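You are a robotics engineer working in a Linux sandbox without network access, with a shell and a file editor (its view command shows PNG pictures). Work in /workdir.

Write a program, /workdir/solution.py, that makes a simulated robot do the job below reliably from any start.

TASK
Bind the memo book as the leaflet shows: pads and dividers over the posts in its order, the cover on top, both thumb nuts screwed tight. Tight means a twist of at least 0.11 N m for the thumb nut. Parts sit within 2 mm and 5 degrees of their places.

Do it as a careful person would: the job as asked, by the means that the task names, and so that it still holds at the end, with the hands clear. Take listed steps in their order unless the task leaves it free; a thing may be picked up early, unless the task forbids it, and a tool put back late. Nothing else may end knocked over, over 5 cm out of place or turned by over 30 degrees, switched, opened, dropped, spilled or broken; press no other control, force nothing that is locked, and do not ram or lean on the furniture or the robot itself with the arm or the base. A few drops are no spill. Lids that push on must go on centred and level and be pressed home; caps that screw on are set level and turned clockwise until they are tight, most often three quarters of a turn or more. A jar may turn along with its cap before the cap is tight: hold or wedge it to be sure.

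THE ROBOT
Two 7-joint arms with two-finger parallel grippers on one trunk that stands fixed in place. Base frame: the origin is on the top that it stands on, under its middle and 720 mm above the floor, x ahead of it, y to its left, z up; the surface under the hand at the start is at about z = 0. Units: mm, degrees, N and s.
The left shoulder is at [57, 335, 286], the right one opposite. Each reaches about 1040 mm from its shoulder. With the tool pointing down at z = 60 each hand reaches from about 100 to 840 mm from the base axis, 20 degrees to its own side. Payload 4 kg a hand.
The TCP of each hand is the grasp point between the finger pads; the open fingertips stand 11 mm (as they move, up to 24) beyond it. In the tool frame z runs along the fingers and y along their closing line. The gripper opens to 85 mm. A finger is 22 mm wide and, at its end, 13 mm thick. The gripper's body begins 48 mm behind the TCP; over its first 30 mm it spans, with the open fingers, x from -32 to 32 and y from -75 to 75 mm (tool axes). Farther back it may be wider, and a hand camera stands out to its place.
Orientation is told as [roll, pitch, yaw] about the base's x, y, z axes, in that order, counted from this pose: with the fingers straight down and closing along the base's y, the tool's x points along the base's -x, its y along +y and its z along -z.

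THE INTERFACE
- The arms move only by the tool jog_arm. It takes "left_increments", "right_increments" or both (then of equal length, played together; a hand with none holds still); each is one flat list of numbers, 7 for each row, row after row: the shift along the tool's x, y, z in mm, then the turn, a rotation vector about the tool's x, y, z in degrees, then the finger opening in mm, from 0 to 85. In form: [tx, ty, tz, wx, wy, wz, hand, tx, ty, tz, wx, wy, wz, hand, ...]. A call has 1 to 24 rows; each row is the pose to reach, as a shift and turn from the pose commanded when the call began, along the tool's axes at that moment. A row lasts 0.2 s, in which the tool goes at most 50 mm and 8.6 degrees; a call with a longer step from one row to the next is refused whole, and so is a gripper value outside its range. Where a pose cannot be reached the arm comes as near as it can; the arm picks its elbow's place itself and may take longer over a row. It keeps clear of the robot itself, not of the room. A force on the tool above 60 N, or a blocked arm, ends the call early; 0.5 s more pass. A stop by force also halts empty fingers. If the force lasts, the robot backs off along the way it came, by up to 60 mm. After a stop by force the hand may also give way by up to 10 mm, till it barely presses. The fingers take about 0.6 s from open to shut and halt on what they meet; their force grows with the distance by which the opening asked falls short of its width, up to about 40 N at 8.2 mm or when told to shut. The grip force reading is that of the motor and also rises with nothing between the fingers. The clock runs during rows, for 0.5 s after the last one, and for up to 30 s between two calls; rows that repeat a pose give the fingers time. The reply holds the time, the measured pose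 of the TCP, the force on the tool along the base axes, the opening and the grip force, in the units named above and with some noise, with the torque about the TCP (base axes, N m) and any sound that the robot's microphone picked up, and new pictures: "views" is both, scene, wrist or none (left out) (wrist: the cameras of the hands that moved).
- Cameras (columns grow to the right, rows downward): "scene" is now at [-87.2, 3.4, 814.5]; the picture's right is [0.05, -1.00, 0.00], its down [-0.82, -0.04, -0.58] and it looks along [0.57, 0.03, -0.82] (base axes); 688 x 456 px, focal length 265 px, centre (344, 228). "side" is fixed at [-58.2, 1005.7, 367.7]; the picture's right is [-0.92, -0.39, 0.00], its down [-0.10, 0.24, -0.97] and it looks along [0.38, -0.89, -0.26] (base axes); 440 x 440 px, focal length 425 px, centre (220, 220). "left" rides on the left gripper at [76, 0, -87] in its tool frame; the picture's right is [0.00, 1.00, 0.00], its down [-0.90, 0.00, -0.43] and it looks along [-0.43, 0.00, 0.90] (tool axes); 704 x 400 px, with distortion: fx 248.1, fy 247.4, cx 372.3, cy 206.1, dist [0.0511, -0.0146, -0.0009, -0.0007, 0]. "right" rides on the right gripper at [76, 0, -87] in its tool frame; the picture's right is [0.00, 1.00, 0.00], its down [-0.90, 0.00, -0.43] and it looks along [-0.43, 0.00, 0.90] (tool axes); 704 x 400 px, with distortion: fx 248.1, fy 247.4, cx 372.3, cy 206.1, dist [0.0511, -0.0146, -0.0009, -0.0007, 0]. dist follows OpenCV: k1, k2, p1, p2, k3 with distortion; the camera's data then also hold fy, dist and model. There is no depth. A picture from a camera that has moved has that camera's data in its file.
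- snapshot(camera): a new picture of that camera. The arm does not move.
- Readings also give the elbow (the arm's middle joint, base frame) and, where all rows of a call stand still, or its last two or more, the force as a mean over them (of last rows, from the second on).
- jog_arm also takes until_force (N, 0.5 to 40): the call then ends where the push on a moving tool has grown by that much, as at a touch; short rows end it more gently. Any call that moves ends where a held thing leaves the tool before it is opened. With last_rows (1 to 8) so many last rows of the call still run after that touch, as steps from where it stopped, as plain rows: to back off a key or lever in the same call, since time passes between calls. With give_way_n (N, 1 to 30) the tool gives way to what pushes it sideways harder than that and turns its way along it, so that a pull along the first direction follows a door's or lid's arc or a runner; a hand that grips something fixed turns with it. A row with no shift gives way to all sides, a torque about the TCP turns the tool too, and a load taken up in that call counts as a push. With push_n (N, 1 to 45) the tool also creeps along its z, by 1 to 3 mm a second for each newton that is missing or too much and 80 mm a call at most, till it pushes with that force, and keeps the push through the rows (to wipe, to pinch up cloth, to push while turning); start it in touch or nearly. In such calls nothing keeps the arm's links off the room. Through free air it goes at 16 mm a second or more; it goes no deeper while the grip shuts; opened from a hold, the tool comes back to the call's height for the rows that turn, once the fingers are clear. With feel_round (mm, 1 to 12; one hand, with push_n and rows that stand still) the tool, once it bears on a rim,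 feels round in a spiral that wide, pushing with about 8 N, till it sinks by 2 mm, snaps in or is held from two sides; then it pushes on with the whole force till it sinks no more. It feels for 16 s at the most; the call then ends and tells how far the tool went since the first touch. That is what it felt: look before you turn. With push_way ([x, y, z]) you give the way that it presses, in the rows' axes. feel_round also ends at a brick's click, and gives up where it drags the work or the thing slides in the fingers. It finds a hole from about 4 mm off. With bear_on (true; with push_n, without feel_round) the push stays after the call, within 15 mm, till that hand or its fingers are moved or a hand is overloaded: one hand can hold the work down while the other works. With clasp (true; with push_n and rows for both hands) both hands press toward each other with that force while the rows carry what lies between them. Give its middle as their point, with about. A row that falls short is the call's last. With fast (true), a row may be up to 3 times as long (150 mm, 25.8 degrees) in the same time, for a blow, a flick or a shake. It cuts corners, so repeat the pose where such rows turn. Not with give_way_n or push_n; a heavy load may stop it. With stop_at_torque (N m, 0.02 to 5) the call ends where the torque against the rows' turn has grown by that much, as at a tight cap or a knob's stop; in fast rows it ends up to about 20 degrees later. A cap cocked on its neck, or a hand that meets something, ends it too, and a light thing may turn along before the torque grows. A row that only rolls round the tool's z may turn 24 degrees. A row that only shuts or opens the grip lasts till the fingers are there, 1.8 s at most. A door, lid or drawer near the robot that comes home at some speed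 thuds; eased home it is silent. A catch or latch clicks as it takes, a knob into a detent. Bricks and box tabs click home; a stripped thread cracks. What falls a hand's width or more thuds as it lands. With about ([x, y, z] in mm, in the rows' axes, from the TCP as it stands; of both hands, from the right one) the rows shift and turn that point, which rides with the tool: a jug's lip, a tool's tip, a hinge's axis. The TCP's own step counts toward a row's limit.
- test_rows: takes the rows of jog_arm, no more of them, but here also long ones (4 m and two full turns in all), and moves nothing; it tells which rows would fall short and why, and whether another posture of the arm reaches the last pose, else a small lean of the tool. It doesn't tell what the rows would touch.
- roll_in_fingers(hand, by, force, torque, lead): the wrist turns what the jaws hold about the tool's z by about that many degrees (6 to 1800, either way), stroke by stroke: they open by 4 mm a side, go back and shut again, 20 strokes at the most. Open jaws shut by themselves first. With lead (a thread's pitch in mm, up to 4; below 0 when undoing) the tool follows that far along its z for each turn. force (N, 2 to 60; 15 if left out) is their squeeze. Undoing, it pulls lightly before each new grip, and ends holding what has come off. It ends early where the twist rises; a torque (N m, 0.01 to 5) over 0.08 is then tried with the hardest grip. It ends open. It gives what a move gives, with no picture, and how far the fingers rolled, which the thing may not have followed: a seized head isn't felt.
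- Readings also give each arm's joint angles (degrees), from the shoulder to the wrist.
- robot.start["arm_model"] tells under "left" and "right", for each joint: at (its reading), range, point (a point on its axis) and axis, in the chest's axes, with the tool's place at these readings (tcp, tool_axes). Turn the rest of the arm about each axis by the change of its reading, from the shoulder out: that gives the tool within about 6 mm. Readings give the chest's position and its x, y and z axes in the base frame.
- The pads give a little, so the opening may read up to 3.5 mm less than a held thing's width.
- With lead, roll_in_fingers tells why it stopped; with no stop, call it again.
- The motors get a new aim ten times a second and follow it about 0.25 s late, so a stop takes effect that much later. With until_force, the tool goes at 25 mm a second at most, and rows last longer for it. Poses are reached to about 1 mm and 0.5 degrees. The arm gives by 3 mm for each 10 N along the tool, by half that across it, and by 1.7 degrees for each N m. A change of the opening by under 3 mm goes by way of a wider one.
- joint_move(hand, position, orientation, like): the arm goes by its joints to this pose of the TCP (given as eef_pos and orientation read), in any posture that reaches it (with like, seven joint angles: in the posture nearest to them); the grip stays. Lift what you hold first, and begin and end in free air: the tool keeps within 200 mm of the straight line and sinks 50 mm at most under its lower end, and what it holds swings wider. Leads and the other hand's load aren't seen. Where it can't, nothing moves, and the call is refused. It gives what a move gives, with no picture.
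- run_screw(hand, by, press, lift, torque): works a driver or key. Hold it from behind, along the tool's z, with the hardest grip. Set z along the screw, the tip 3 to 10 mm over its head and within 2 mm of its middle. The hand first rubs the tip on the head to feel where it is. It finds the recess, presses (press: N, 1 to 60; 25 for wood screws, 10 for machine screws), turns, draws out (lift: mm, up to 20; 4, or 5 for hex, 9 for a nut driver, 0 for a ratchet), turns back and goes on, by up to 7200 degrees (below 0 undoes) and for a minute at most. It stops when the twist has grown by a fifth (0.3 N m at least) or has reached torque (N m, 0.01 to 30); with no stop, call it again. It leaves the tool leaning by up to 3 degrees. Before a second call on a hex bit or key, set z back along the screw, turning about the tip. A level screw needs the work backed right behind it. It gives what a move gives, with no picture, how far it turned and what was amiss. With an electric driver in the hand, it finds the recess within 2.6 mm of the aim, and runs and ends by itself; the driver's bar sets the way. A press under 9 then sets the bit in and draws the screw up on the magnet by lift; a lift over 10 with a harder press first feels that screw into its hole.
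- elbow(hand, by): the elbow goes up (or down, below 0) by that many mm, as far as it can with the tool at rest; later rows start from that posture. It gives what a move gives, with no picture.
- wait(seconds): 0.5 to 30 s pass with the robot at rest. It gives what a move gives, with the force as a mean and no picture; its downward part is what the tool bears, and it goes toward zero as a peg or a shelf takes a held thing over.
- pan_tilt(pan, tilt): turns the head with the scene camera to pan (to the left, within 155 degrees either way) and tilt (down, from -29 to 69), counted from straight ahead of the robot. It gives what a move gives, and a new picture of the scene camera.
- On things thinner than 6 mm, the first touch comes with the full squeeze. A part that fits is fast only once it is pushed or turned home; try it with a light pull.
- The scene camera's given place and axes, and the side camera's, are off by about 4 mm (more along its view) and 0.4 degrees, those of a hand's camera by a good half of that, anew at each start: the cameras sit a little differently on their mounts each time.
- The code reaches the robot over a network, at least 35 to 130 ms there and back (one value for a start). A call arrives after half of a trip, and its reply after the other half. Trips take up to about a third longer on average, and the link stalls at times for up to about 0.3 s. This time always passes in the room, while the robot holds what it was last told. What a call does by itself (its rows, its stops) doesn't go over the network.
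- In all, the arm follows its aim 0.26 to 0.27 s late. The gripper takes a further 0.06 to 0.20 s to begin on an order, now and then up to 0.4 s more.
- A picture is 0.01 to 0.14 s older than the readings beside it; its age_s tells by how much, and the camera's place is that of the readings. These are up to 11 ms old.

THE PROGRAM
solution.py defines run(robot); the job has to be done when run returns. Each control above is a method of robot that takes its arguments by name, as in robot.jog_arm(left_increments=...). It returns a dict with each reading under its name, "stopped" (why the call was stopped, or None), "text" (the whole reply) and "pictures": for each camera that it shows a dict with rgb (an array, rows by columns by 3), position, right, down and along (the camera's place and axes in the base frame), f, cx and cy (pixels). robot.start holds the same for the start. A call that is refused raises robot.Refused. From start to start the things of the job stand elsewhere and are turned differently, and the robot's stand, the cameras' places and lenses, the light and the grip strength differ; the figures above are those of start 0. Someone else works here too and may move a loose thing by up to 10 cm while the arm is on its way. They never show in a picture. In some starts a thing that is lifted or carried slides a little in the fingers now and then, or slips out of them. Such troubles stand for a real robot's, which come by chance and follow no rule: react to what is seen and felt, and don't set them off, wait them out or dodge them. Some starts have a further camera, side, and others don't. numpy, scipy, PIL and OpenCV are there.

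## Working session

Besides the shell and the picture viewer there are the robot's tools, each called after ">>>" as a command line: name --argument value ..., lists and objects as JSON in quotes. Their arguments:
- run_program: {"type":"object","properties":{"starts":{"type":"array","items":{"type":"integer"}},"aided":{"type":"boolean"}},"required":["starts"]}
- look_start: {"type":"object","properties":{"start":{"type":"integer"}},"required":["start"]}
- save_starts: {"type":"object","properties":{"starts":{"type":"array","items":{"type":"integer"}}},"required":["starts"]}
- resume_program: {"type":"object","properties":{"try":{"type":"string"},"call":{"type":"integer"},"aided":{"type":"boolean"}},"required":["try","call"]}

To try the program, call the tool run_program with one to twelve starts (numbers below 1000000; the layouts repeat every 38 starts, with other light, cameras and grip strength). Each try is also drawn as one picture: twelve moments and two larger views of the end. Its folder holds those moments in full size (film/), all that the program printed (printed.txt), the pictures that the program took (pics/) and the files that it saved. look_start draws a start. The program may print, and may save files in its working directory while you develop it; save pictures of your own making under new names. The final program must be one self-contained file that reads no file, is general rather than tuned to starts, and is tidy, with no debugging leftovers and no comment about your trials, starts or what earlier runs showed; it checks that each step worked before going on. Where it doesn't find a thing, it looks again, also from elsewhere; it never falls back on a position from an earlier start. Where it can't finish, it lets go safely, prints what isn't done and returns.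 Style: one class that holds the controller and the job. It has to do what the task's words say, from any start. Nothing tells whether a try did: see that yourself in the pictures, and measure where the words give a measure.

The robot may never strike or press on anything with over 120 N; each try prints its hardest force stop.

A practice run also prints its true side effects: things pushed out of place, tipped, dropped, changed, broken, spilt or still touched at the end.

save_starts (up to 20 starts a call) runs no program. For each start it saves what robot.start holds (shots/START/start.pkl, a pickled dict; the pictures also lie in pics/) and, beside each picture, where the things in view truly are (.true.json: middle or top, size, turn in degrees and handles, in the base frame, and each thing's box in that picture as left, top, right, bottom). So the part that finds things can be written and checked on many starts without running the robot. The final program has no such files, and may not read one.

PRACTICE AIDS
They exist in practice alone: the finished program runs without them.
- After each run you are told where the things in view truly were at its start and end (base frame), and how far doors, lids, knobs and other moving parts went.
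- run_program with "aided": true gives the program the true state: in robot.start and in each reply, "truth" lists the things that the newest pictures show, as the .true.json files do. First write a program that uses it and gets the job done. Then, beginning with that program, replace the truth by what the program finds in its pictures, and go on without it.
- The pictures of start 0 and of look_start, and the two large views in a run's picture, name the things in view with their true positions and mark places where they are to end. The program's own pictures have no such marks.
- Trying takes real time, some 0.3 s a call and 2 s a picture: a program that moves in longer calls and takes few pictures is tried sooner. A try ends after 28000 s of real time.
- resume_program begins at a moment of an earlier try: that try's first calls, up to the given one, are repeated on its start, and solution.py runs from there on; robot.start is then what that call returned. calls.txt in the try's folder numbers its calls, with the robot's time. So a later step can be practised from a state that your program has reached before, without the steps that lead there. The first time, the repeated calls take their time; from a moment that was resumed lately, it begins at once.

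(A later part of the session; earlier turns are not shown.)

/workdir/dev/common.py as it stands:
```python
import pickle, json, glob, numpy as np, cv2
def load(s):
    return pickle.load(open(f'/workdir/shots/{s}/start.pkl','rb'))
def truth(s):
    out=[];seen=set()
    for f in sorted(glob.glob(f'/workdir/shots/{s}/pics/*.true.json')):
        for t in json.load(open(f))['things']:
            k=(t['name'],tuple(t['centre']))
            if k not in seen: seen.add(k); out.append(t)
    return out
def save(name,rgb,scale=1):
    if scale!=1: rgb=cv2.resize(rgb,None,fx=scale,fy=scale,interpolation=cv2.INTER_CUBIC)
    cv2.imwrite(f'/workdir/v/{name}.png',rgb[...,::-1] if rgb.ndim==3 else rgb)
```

View /workdir/v/sc0.png

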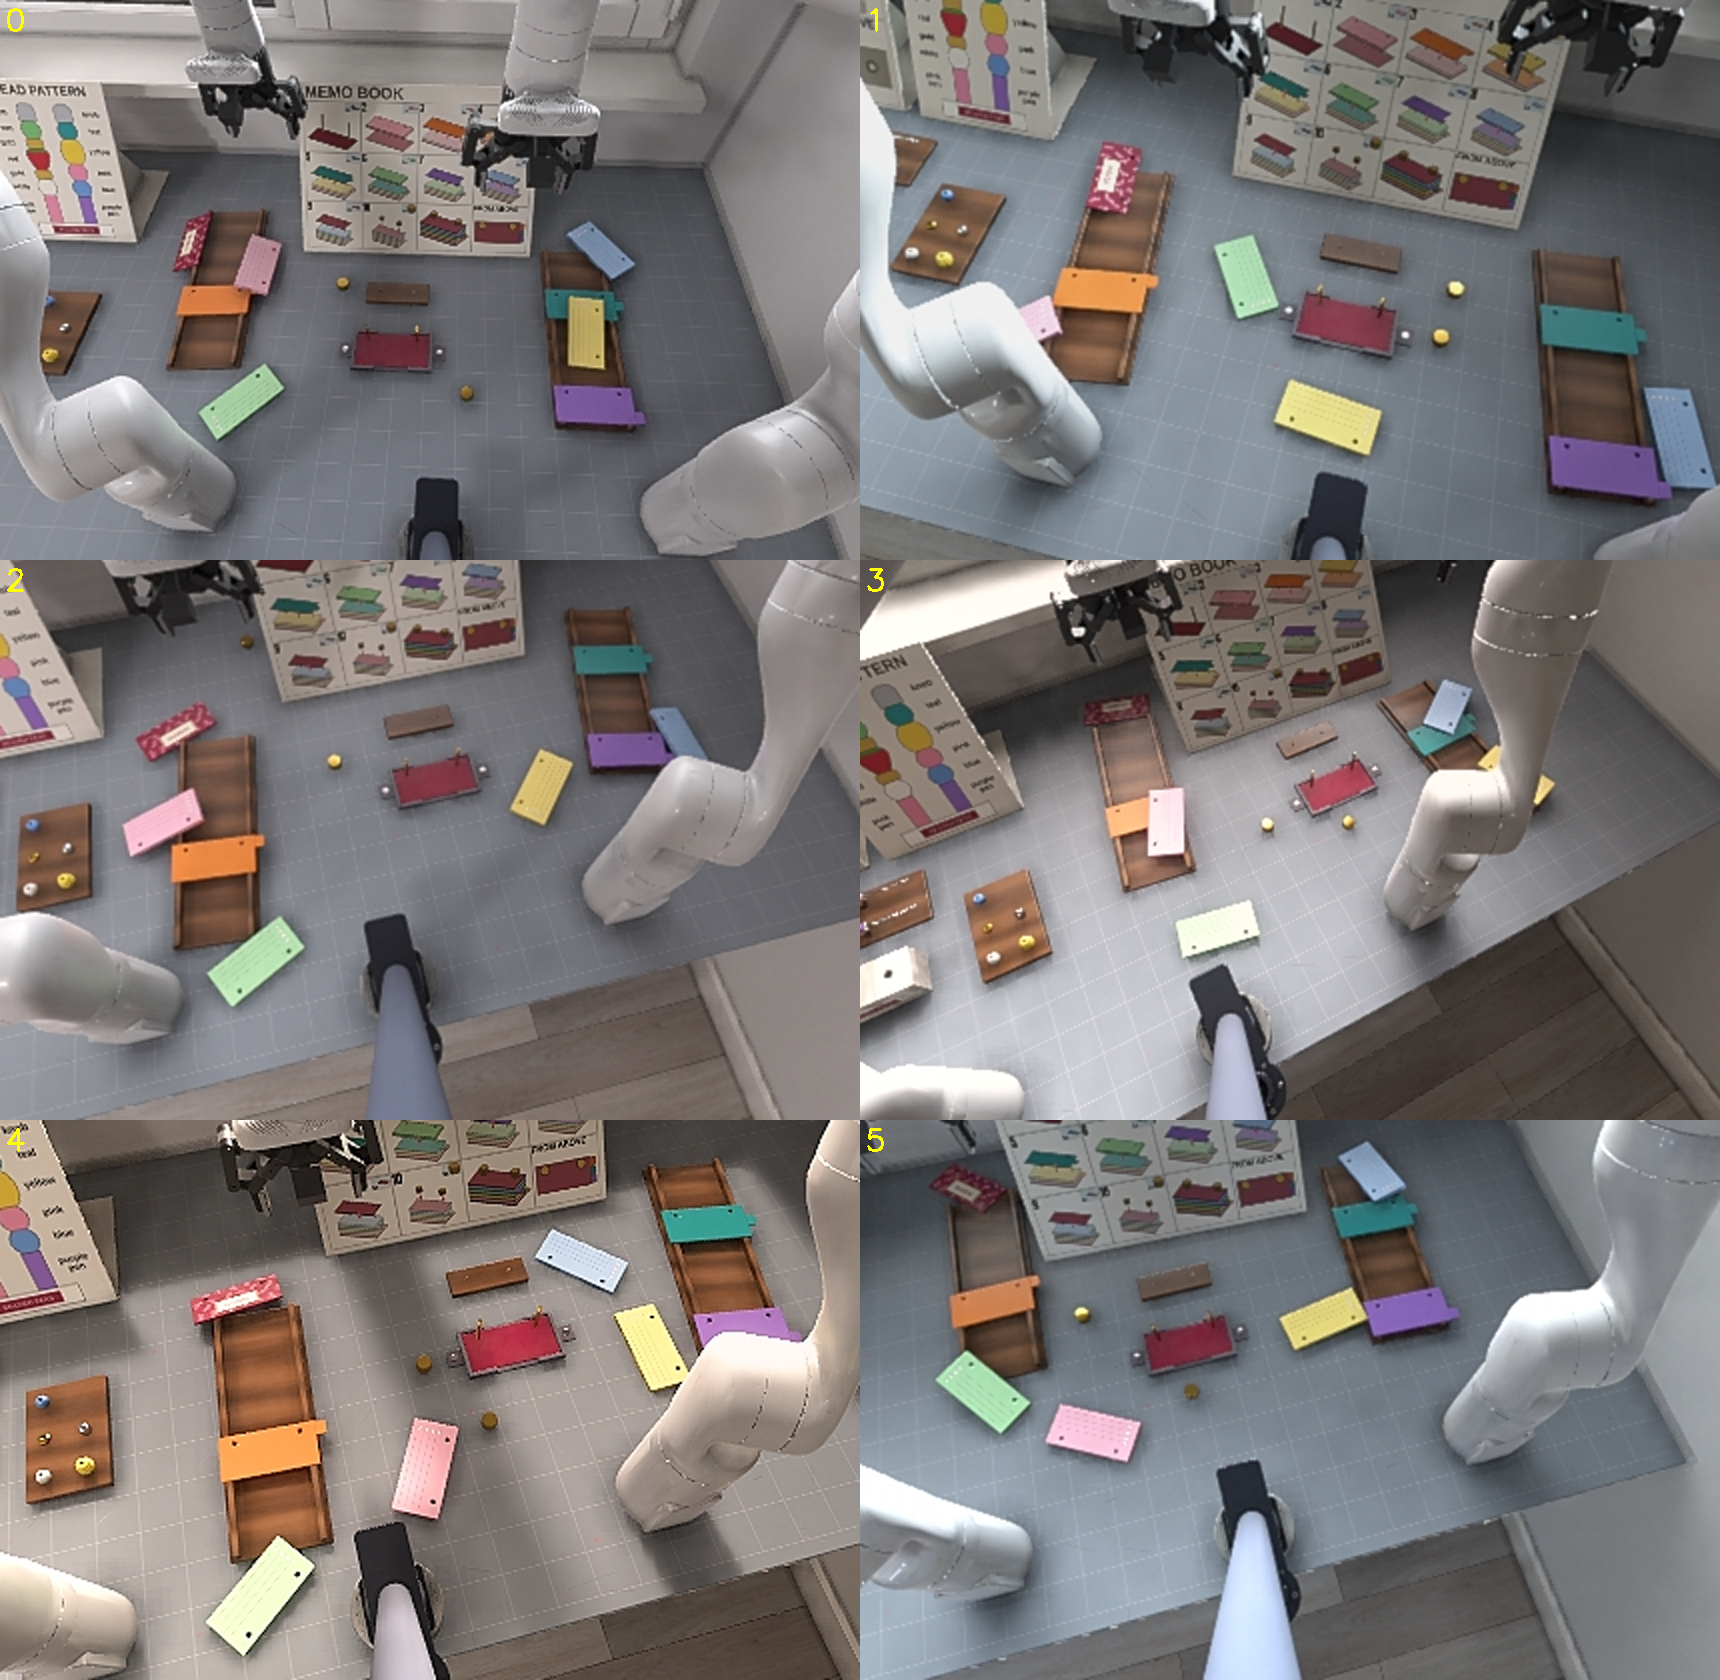

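View /workdir/v/sc6.png

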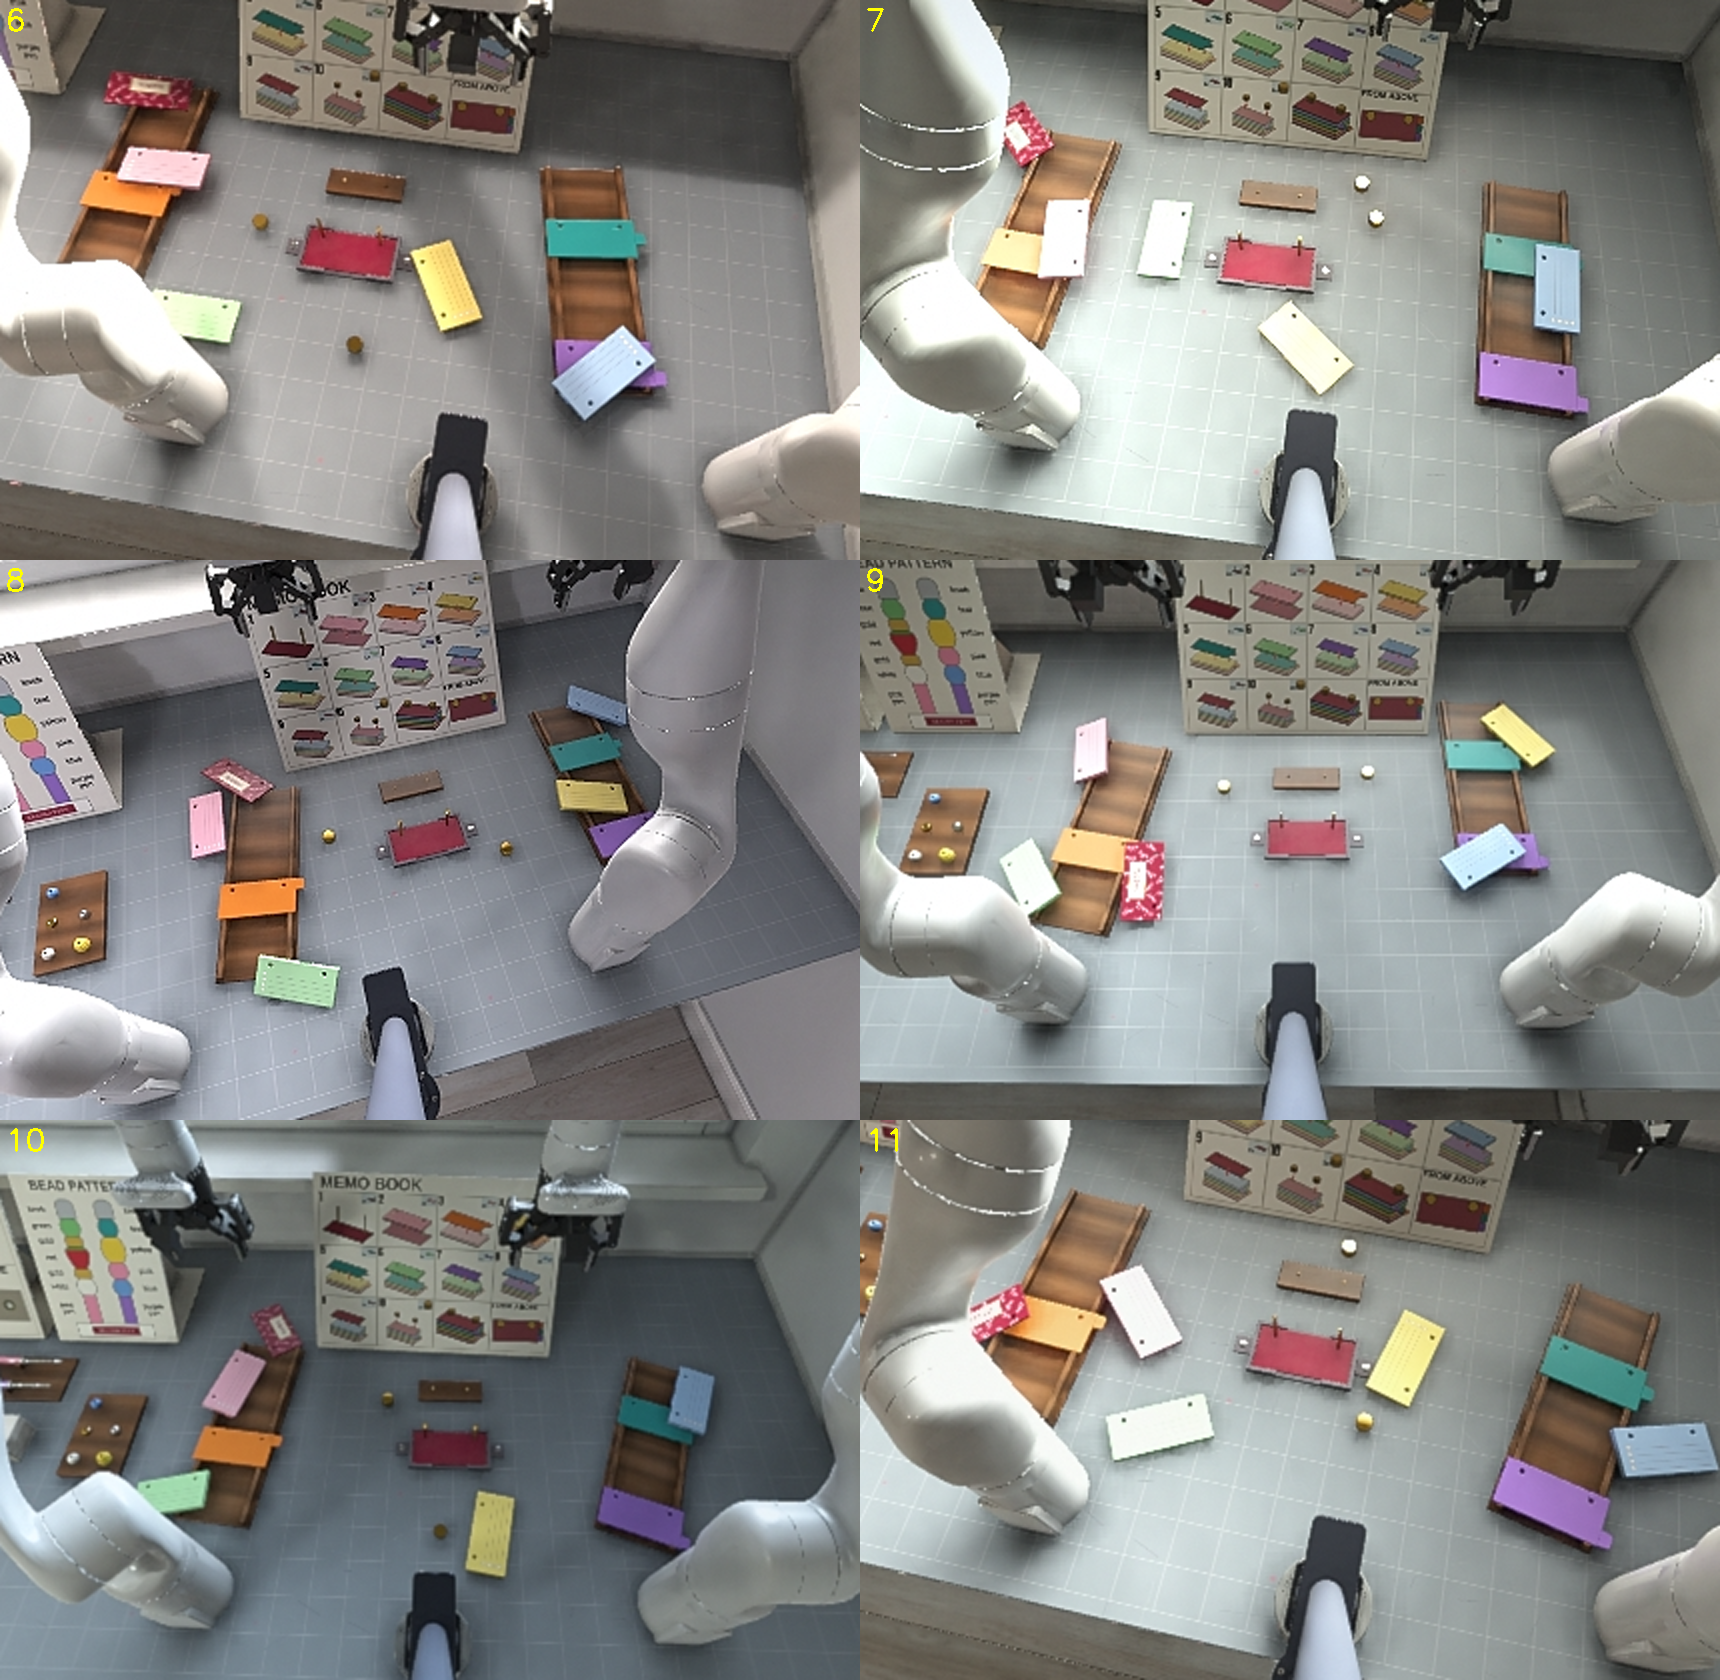

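View /workdir/v/sc12.png

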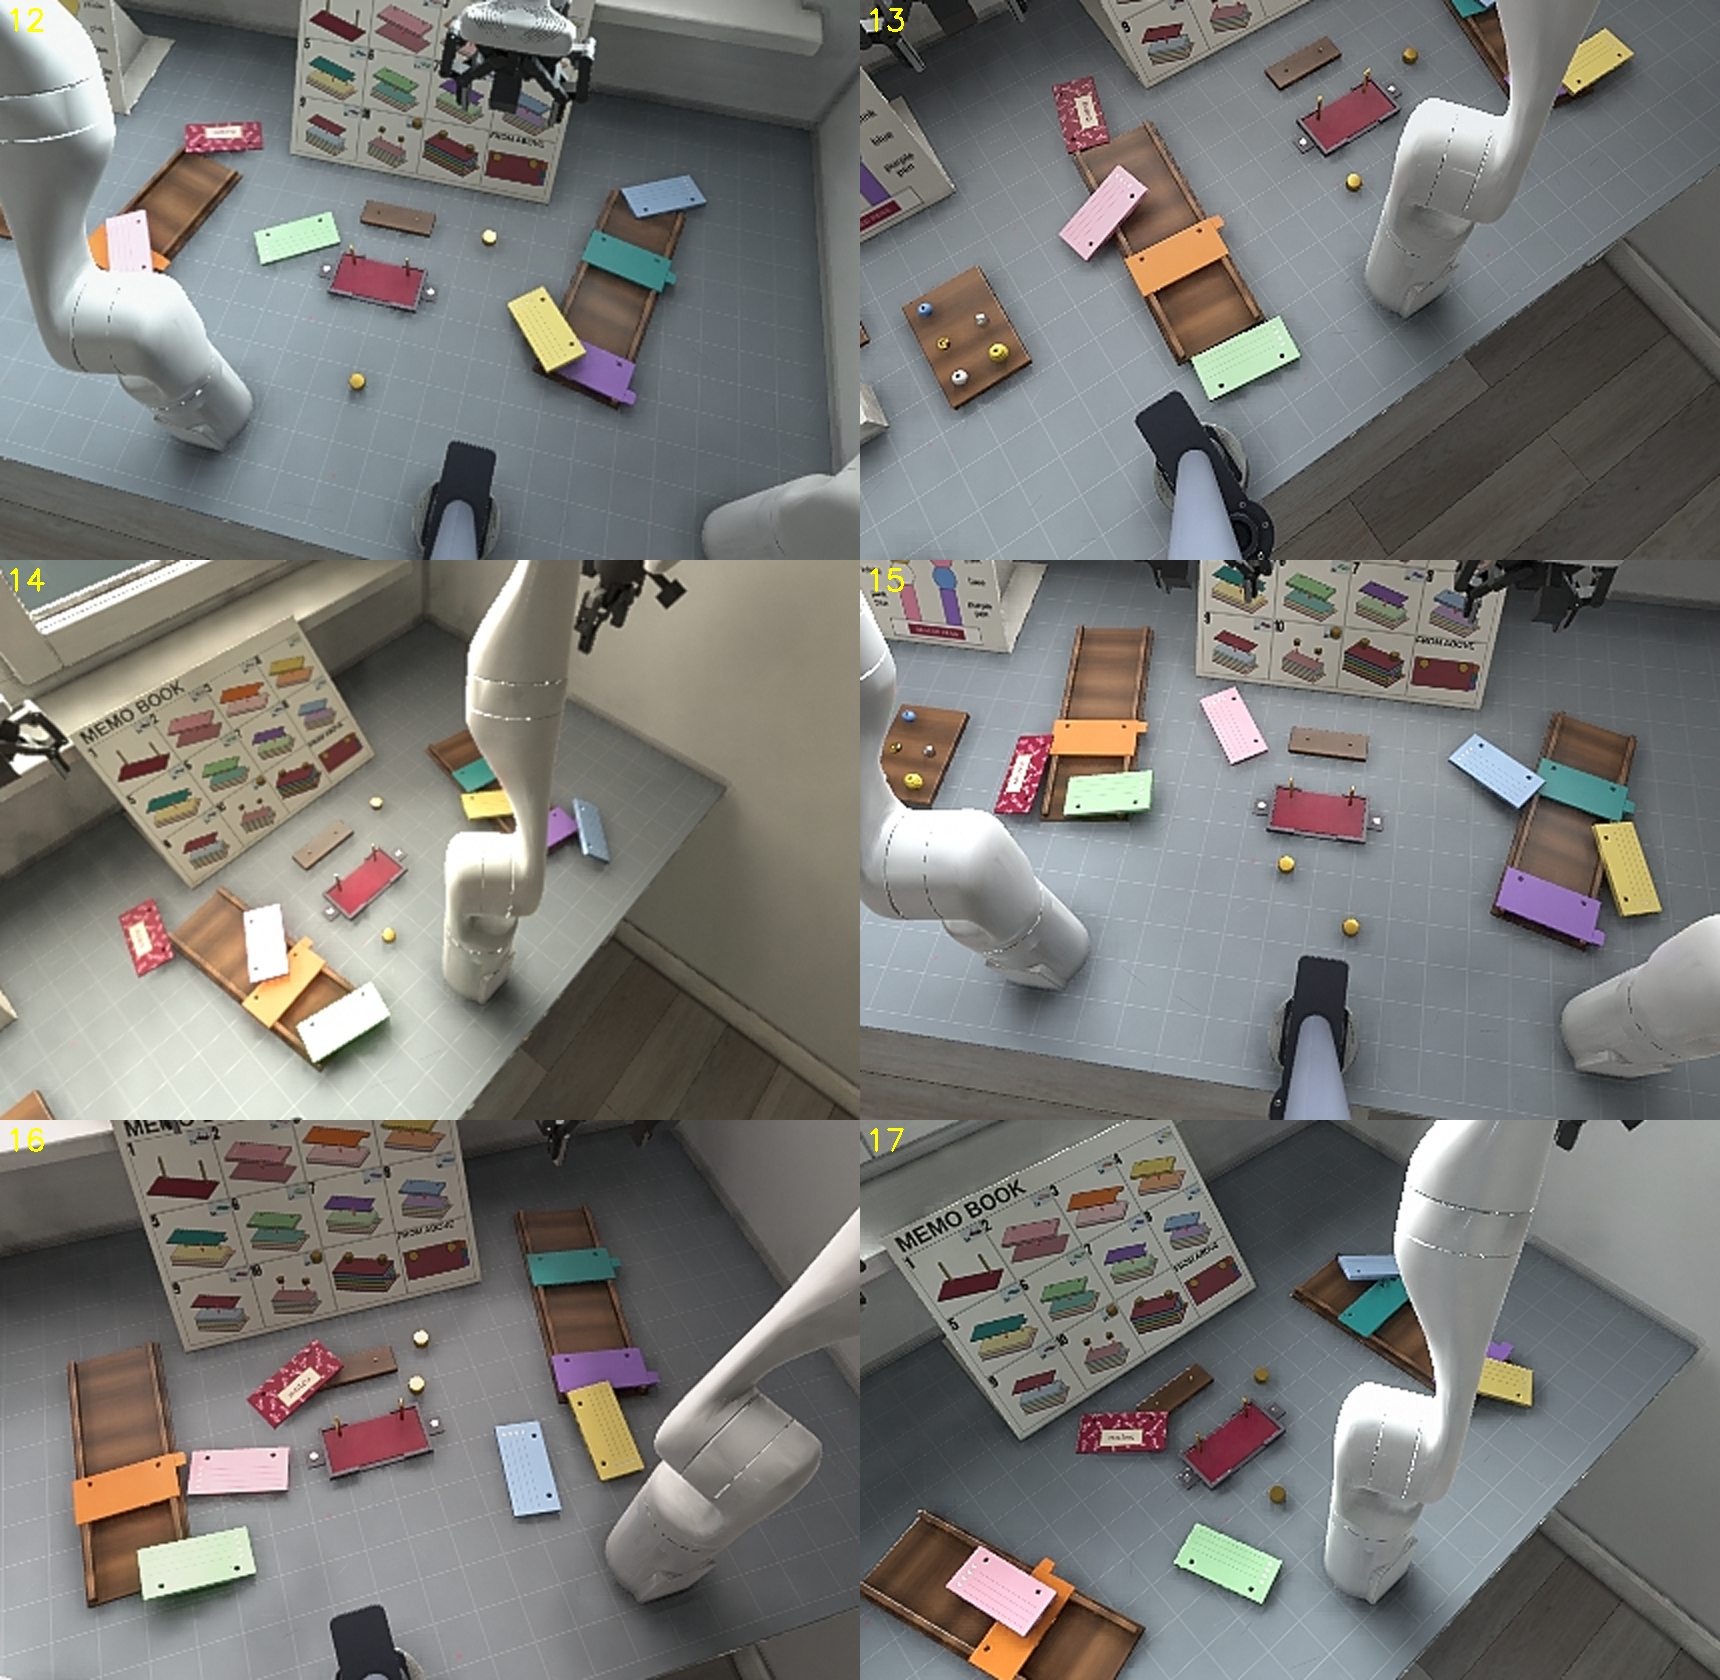

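```bash
cd /workdir/dev; python3 -c "
from common import *
for s in range(38):
    T=truth(s)
    def f(n): return ' '.join('(%d,%d,%d|%d,%d)'%(*t['centre'],t['yaw'],t['tilt']) for t in T if t['name']==n)
    print(s,'B',f('back cover'),'F',f('front cover'),'P',f('punched note pad'),'N',f('thumb nut'))
print(set(t['name'] for s in range(38) for t in truth(s)))
"
```

```text
0 B (290,80,31|-90,0) F (491,471,13|-176,24) P (440,332,23|-179,26) (330,-238,20|175,9) (195,306,4|-45,0) (499,-284,22|-144,0) N (221,-42,8|26,0) (413,179,8|20,0)
1 B (290,30,31|-90,0) F (440,406,14|-171,14) P (172,442,15|128,10) (162,28,4|83,0) (328,176,4|32,0) (235,-383,4|-169,0) N (371,-103,8|-70,0) (296,-92,8|-66,0)
2 B (290,-120,31|-90,0) F (475,264,5|-66,6) P (310,289,18|101,12) (241,-279,4|-41,0) (79,181,7|117,7) (265,-518,14|5,21) N (627,132,8|-147,0) (356,25,8|111,0)
3 B (290,-320,31|-90,0) F (624,-29,5|74,5) P (346,-30,24|-21,2) (163,-602,24|19,2) (149,-35,4|81,0) (339,-582,24|127,2) N (273,-179,8|-18,0) (217,-303,8|-28,0)
4 B (290,-220,31|-90,0) F (446,122,12|-83,22) P (153,-70,4|153,0) (241,-400,4|-178,0) (54,144,8|129,3) (393,-356,4|46,0) N (192,-162,8|-97,0) (289,-101,8|51,0)
5 B (290,30,31|-90,0) F (666,325,6|-134,4) P (192,184,4|62,0) (277,-172,7|99,3) (287,322,16|-142,12) (509,-321,20|12,11) N (377,174,8|25,0) (216,41,8|-105,0)
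6 B (290,180,31|-90,0) F (508,536,18|99,9) P (373,464,23|-87,2) (263,45,6|29,2) (169,363,4|-90,0) (170,-161,24|136,0) N (318,312,8|-141,0) (163,146,8|53,0)
7 B (290,80,31|-90,0) F (459,476,13|-137,10) P (287,358,24|-169,2) (179,18,4|-131,0) (313,227,4|-179,0) (293,-301,24|-3,2) N (433,-37,8|-59,0) (378,-61,8|-126,0)
8 B (290,-120,31|-90,0) F (492,175,12|-138,20) P (417,235,7|-1,5) (288,-413,19|-105,8) (113,124,17|-114,29) (473,-507,19|60,13) N (338,39,8|-169,0) (237,-242,8|-143,0)
9 B (290,-20,31|-90,0) F (215,225,15|-177,14) P (447,341,18|11,17) (476,-373,23|37,4) (218,394,16|35,12) (253,-283,24|121,0) N (411,-121,8|-86,0) (381,115,8|-116,0)
10 B (290,-20,31|-90,0) F (525,306,5|32,3) P (397,349,20|-15,15) (155,-82,4|-10,0) (195,405,18|-84,13) (383,-423,23|-22,1) N (154,-7,8|39,0) (377,86,8|104,0)
11 B (290,80,31|-90,0) F (244,481,17|128,14) P (302,293,14|42,9) (313,-44,6|165,4) (161,227,4|-63,0) (255,-352,14|-71,9) N (457,53,8|99,0) (217,-8,8|-103,0)
12 B (290,180,31|-90,0) F (481,497,11|115,9) P (245,539,24|-148,0) (267,-63,22|-145,17) (330,317,4|-58,0) (535,-207,9|120,4) N (139,163,8|88,0) (397,39,8|68,0)
13 B  F (506,-114,5|-16,3) P (341,-65,22|104,16) (159,-747,24|90,0) (84,-111,4|82,0) (349,-747,24|-85,0) N (200,-360,8|-144,0) (320,-554,8|172,0)
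14 B  F (471,-14,5|166,7) P (313,-137,23|-31,1) (230,-589,20|-122,9) (138,-141,22|-104,0) (71,-662,18|-46,32) N (396,-446,8|-9,0) (190,-279,8|43,0)
15 B (290,30,31|-90,0) F (288,436,12|-179,17) P (412,169,4|-146,0) (265,-366,16|17,13) (271,310,20|98,10) (385,-201,15|-129,10) N (209,62,8|107,0) (139,-29,8|66,0)
16 B (290,-70,31|-90,0) F (397,8,11|-63,9) P (298,98,4|-104,0) (217,-346,15|0,10) (195,159,19|92,15) (201,-238,4|172,0) N (417,-167,8|136,0) (349,-141,8|176,0)
17 B  F (404,-221,8|-133,6) P (313,7,24|-162,2) (113,-650,23|39,17) (167,-208,4|22,0) (371,-695,21|61,16) N (346,-422,8|-82,0) (192,-311,8|-4,0)
18 B  F (543,488,5|136,3) P (309,367,15|-57,11) (124,-198,18|35,13) (321,532,24|14,2) (308,-237,18|128,12) N (215,83,8|56,0) (245,10,8|-43,0)
19 B (290,-120,31|-90,0) F (590,257,12|175,21) P (619,181,8|6,3) (402,-183,12|175,14) (237,155,17|166,29) (382,-279,4|-154,0) N (164,-100,8|105,0) (224,-224,8|-121,0)
20 B (290,-220,31|-90,0) F (337,135,21|-109,3) P (351,-81,4|6,0) (317,-405,4|-92,0) (173,172,19|-42,13) (586,-529,14|78,15) N (175,-305,8|-99,0) (197,-162,8|-54,0)
21 B (290,-320,31|-90,0) F (494,20,18|49,21) P (400,-242,15|73,11) (432,-635,18|-92,22) (232,-26,22|-73,10) (99,-711,20|-84,36) N (191,-144,8|72,0) (368,-433,8|-172,0)
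22 B (240,-120,31|-90,0) F (291,98,16|121,14) P (240,235,24|97,0) (179,-278,4|-79,0) (104,74,13|102,20) (296,-446,23|-64,1) N (129,-130,8|100,0) (398,-68,8|-71,0)
23 B (290,180,31|-90,0) F (502,522,14|-111,26) P (243,465,24|-12,0) (267,-169,24|155,0) (205,179,4|-105,0) (315,38,6|-71,2) N (432,92,8|-49,0) (413,286,8|94,0)
24 B (290,-20,31|-90,0) F (498,345,16|-143,22) P (349,368,23|159,1) (185,-169,4|165,0) (191,290,22|134,12) (279,-440,17|75,12) N (257,162,8|56,0) (385,120,8|112,0)
25 B  F (408,-362,17|37,5) P (239,-49,24|177,2) (285,-570,17|-62,9) (190,-397,4|-69,0) (109,-634,14|-71,10) N (374,-213,8|138,0) (368,-515,8|134,0)
26 B (290,-220,31|-90,0) F (388,63,20|-70,0) P (290,84,16|143,11) (387,-627,21|26,19) (70,-128,4|-21,0) (377,-475,19|-136,20) N (200,-366,8|-6,0) (303,-336,8|-172,0)
27 B (290,-120,31|-90,0) F (297,228,21|10,25) P (327,52,4|2,0) (242,-332,21|158,24) (89,179,13|-157,9) (460,-455,19|76,34) N (186,-168,8|-125,0) (226,-3,8|92,0)
28 B (290,-20,31|-90,0) F (243,401,13|-70,10) P (516,360,22|56,0) (337,-382,24|178,0) (300,211,15|115,9) (496,-368,14|-163,10) N (416,-132,8|-150,0) (143,-39,8|-151,0)
29 B (290,180,31|-90,0) F (453,503,13|-178,15) P (207,325,4|71,0) (161,-52,15|-116,24) (273,590,24|-149,0) (376,-231,24|149,19) N (332,313,8|-161,0) (202,200,8|-44,0)
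30 B (290,-20,31|-90,0) F (469,325,13|63,22) P (368,-49,11|97,12) (314,-386,21|80,17) (218,290,24|-117,2) (190,-315,15|143,10) N (134,-30,8|87,0) (204,-168,8|147,0)
31 B (290,-120,31|-90,0) F (307,72,11|125,8) P (530,220,21|-175,19) (313,-483,23|8,1) (175,173,7|135,3) (512,-483,17|38,11) N (298,-226,10|180,90) (201,-194,8|120,0)
32 B (240,130,31|-90,0) F (539,485,11|6,10) P (357,367,16|-65,11) (-3,-179,13|171,9) (401,547,15|-117,9) (175,-37,4|-144,0) N (37,116,8|118,0) (149,72,8|9,0)
33 B (290,-120,31|-90,0) F (544,230,12|76,21) P (439,230,19|-168,14) (222,-383,17|-93,12) (182,272,7|41,6) (548,-481,18|153,22) N (144,-67,8|-10,0) (210,-177,8|-143,0)
34 B (290,180,31|-90,0) F (526,502,5|9,3) P (339,618,17|112,13) (95,97,19|98,15) (327,457,18|101,13) (344,-64,23|-173,1) N (316,349,8|-171,0) (363,293,8|-137,0)
35 B (290,-20,31|-90,0) F (465,398,19|-8,17) P (331,224,16|-165,25) (219,-335,24|-43,0) (302,319,24|167,0) (535,-380,18|-174,14) N (324,123,8|-99,0) (320,-166,8|-32,0)
36 B (290,-120,31|-90,0) F (328,96,15|-61,12) P (347,264,19|-38,14) (342,-502,24|-61,0) (169,185,7|145,3) (206,-545,24|21,0) N (269,-3,8|35,0) (424,-228,8|149,0)
37 B (290,180,31|-90,0) F (108,514,15|149,14) P (251,494,24|177,0) (447,-166,20|92,9) (184,253,4|-173,0) (148,-155,24|118,0) N (318,373,8|-100,0) (451,275,8|50,0)
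{'beehive bead', 'round bead', 'spacer bead', 'punched note pad', 'leaflet', 'page rest', 'window handle', 'thumb nut', 'back cover', 'front cover', 'nut board', 'pen end knob', 'bead pattern card', 'bead board', 'tab divider'}
```

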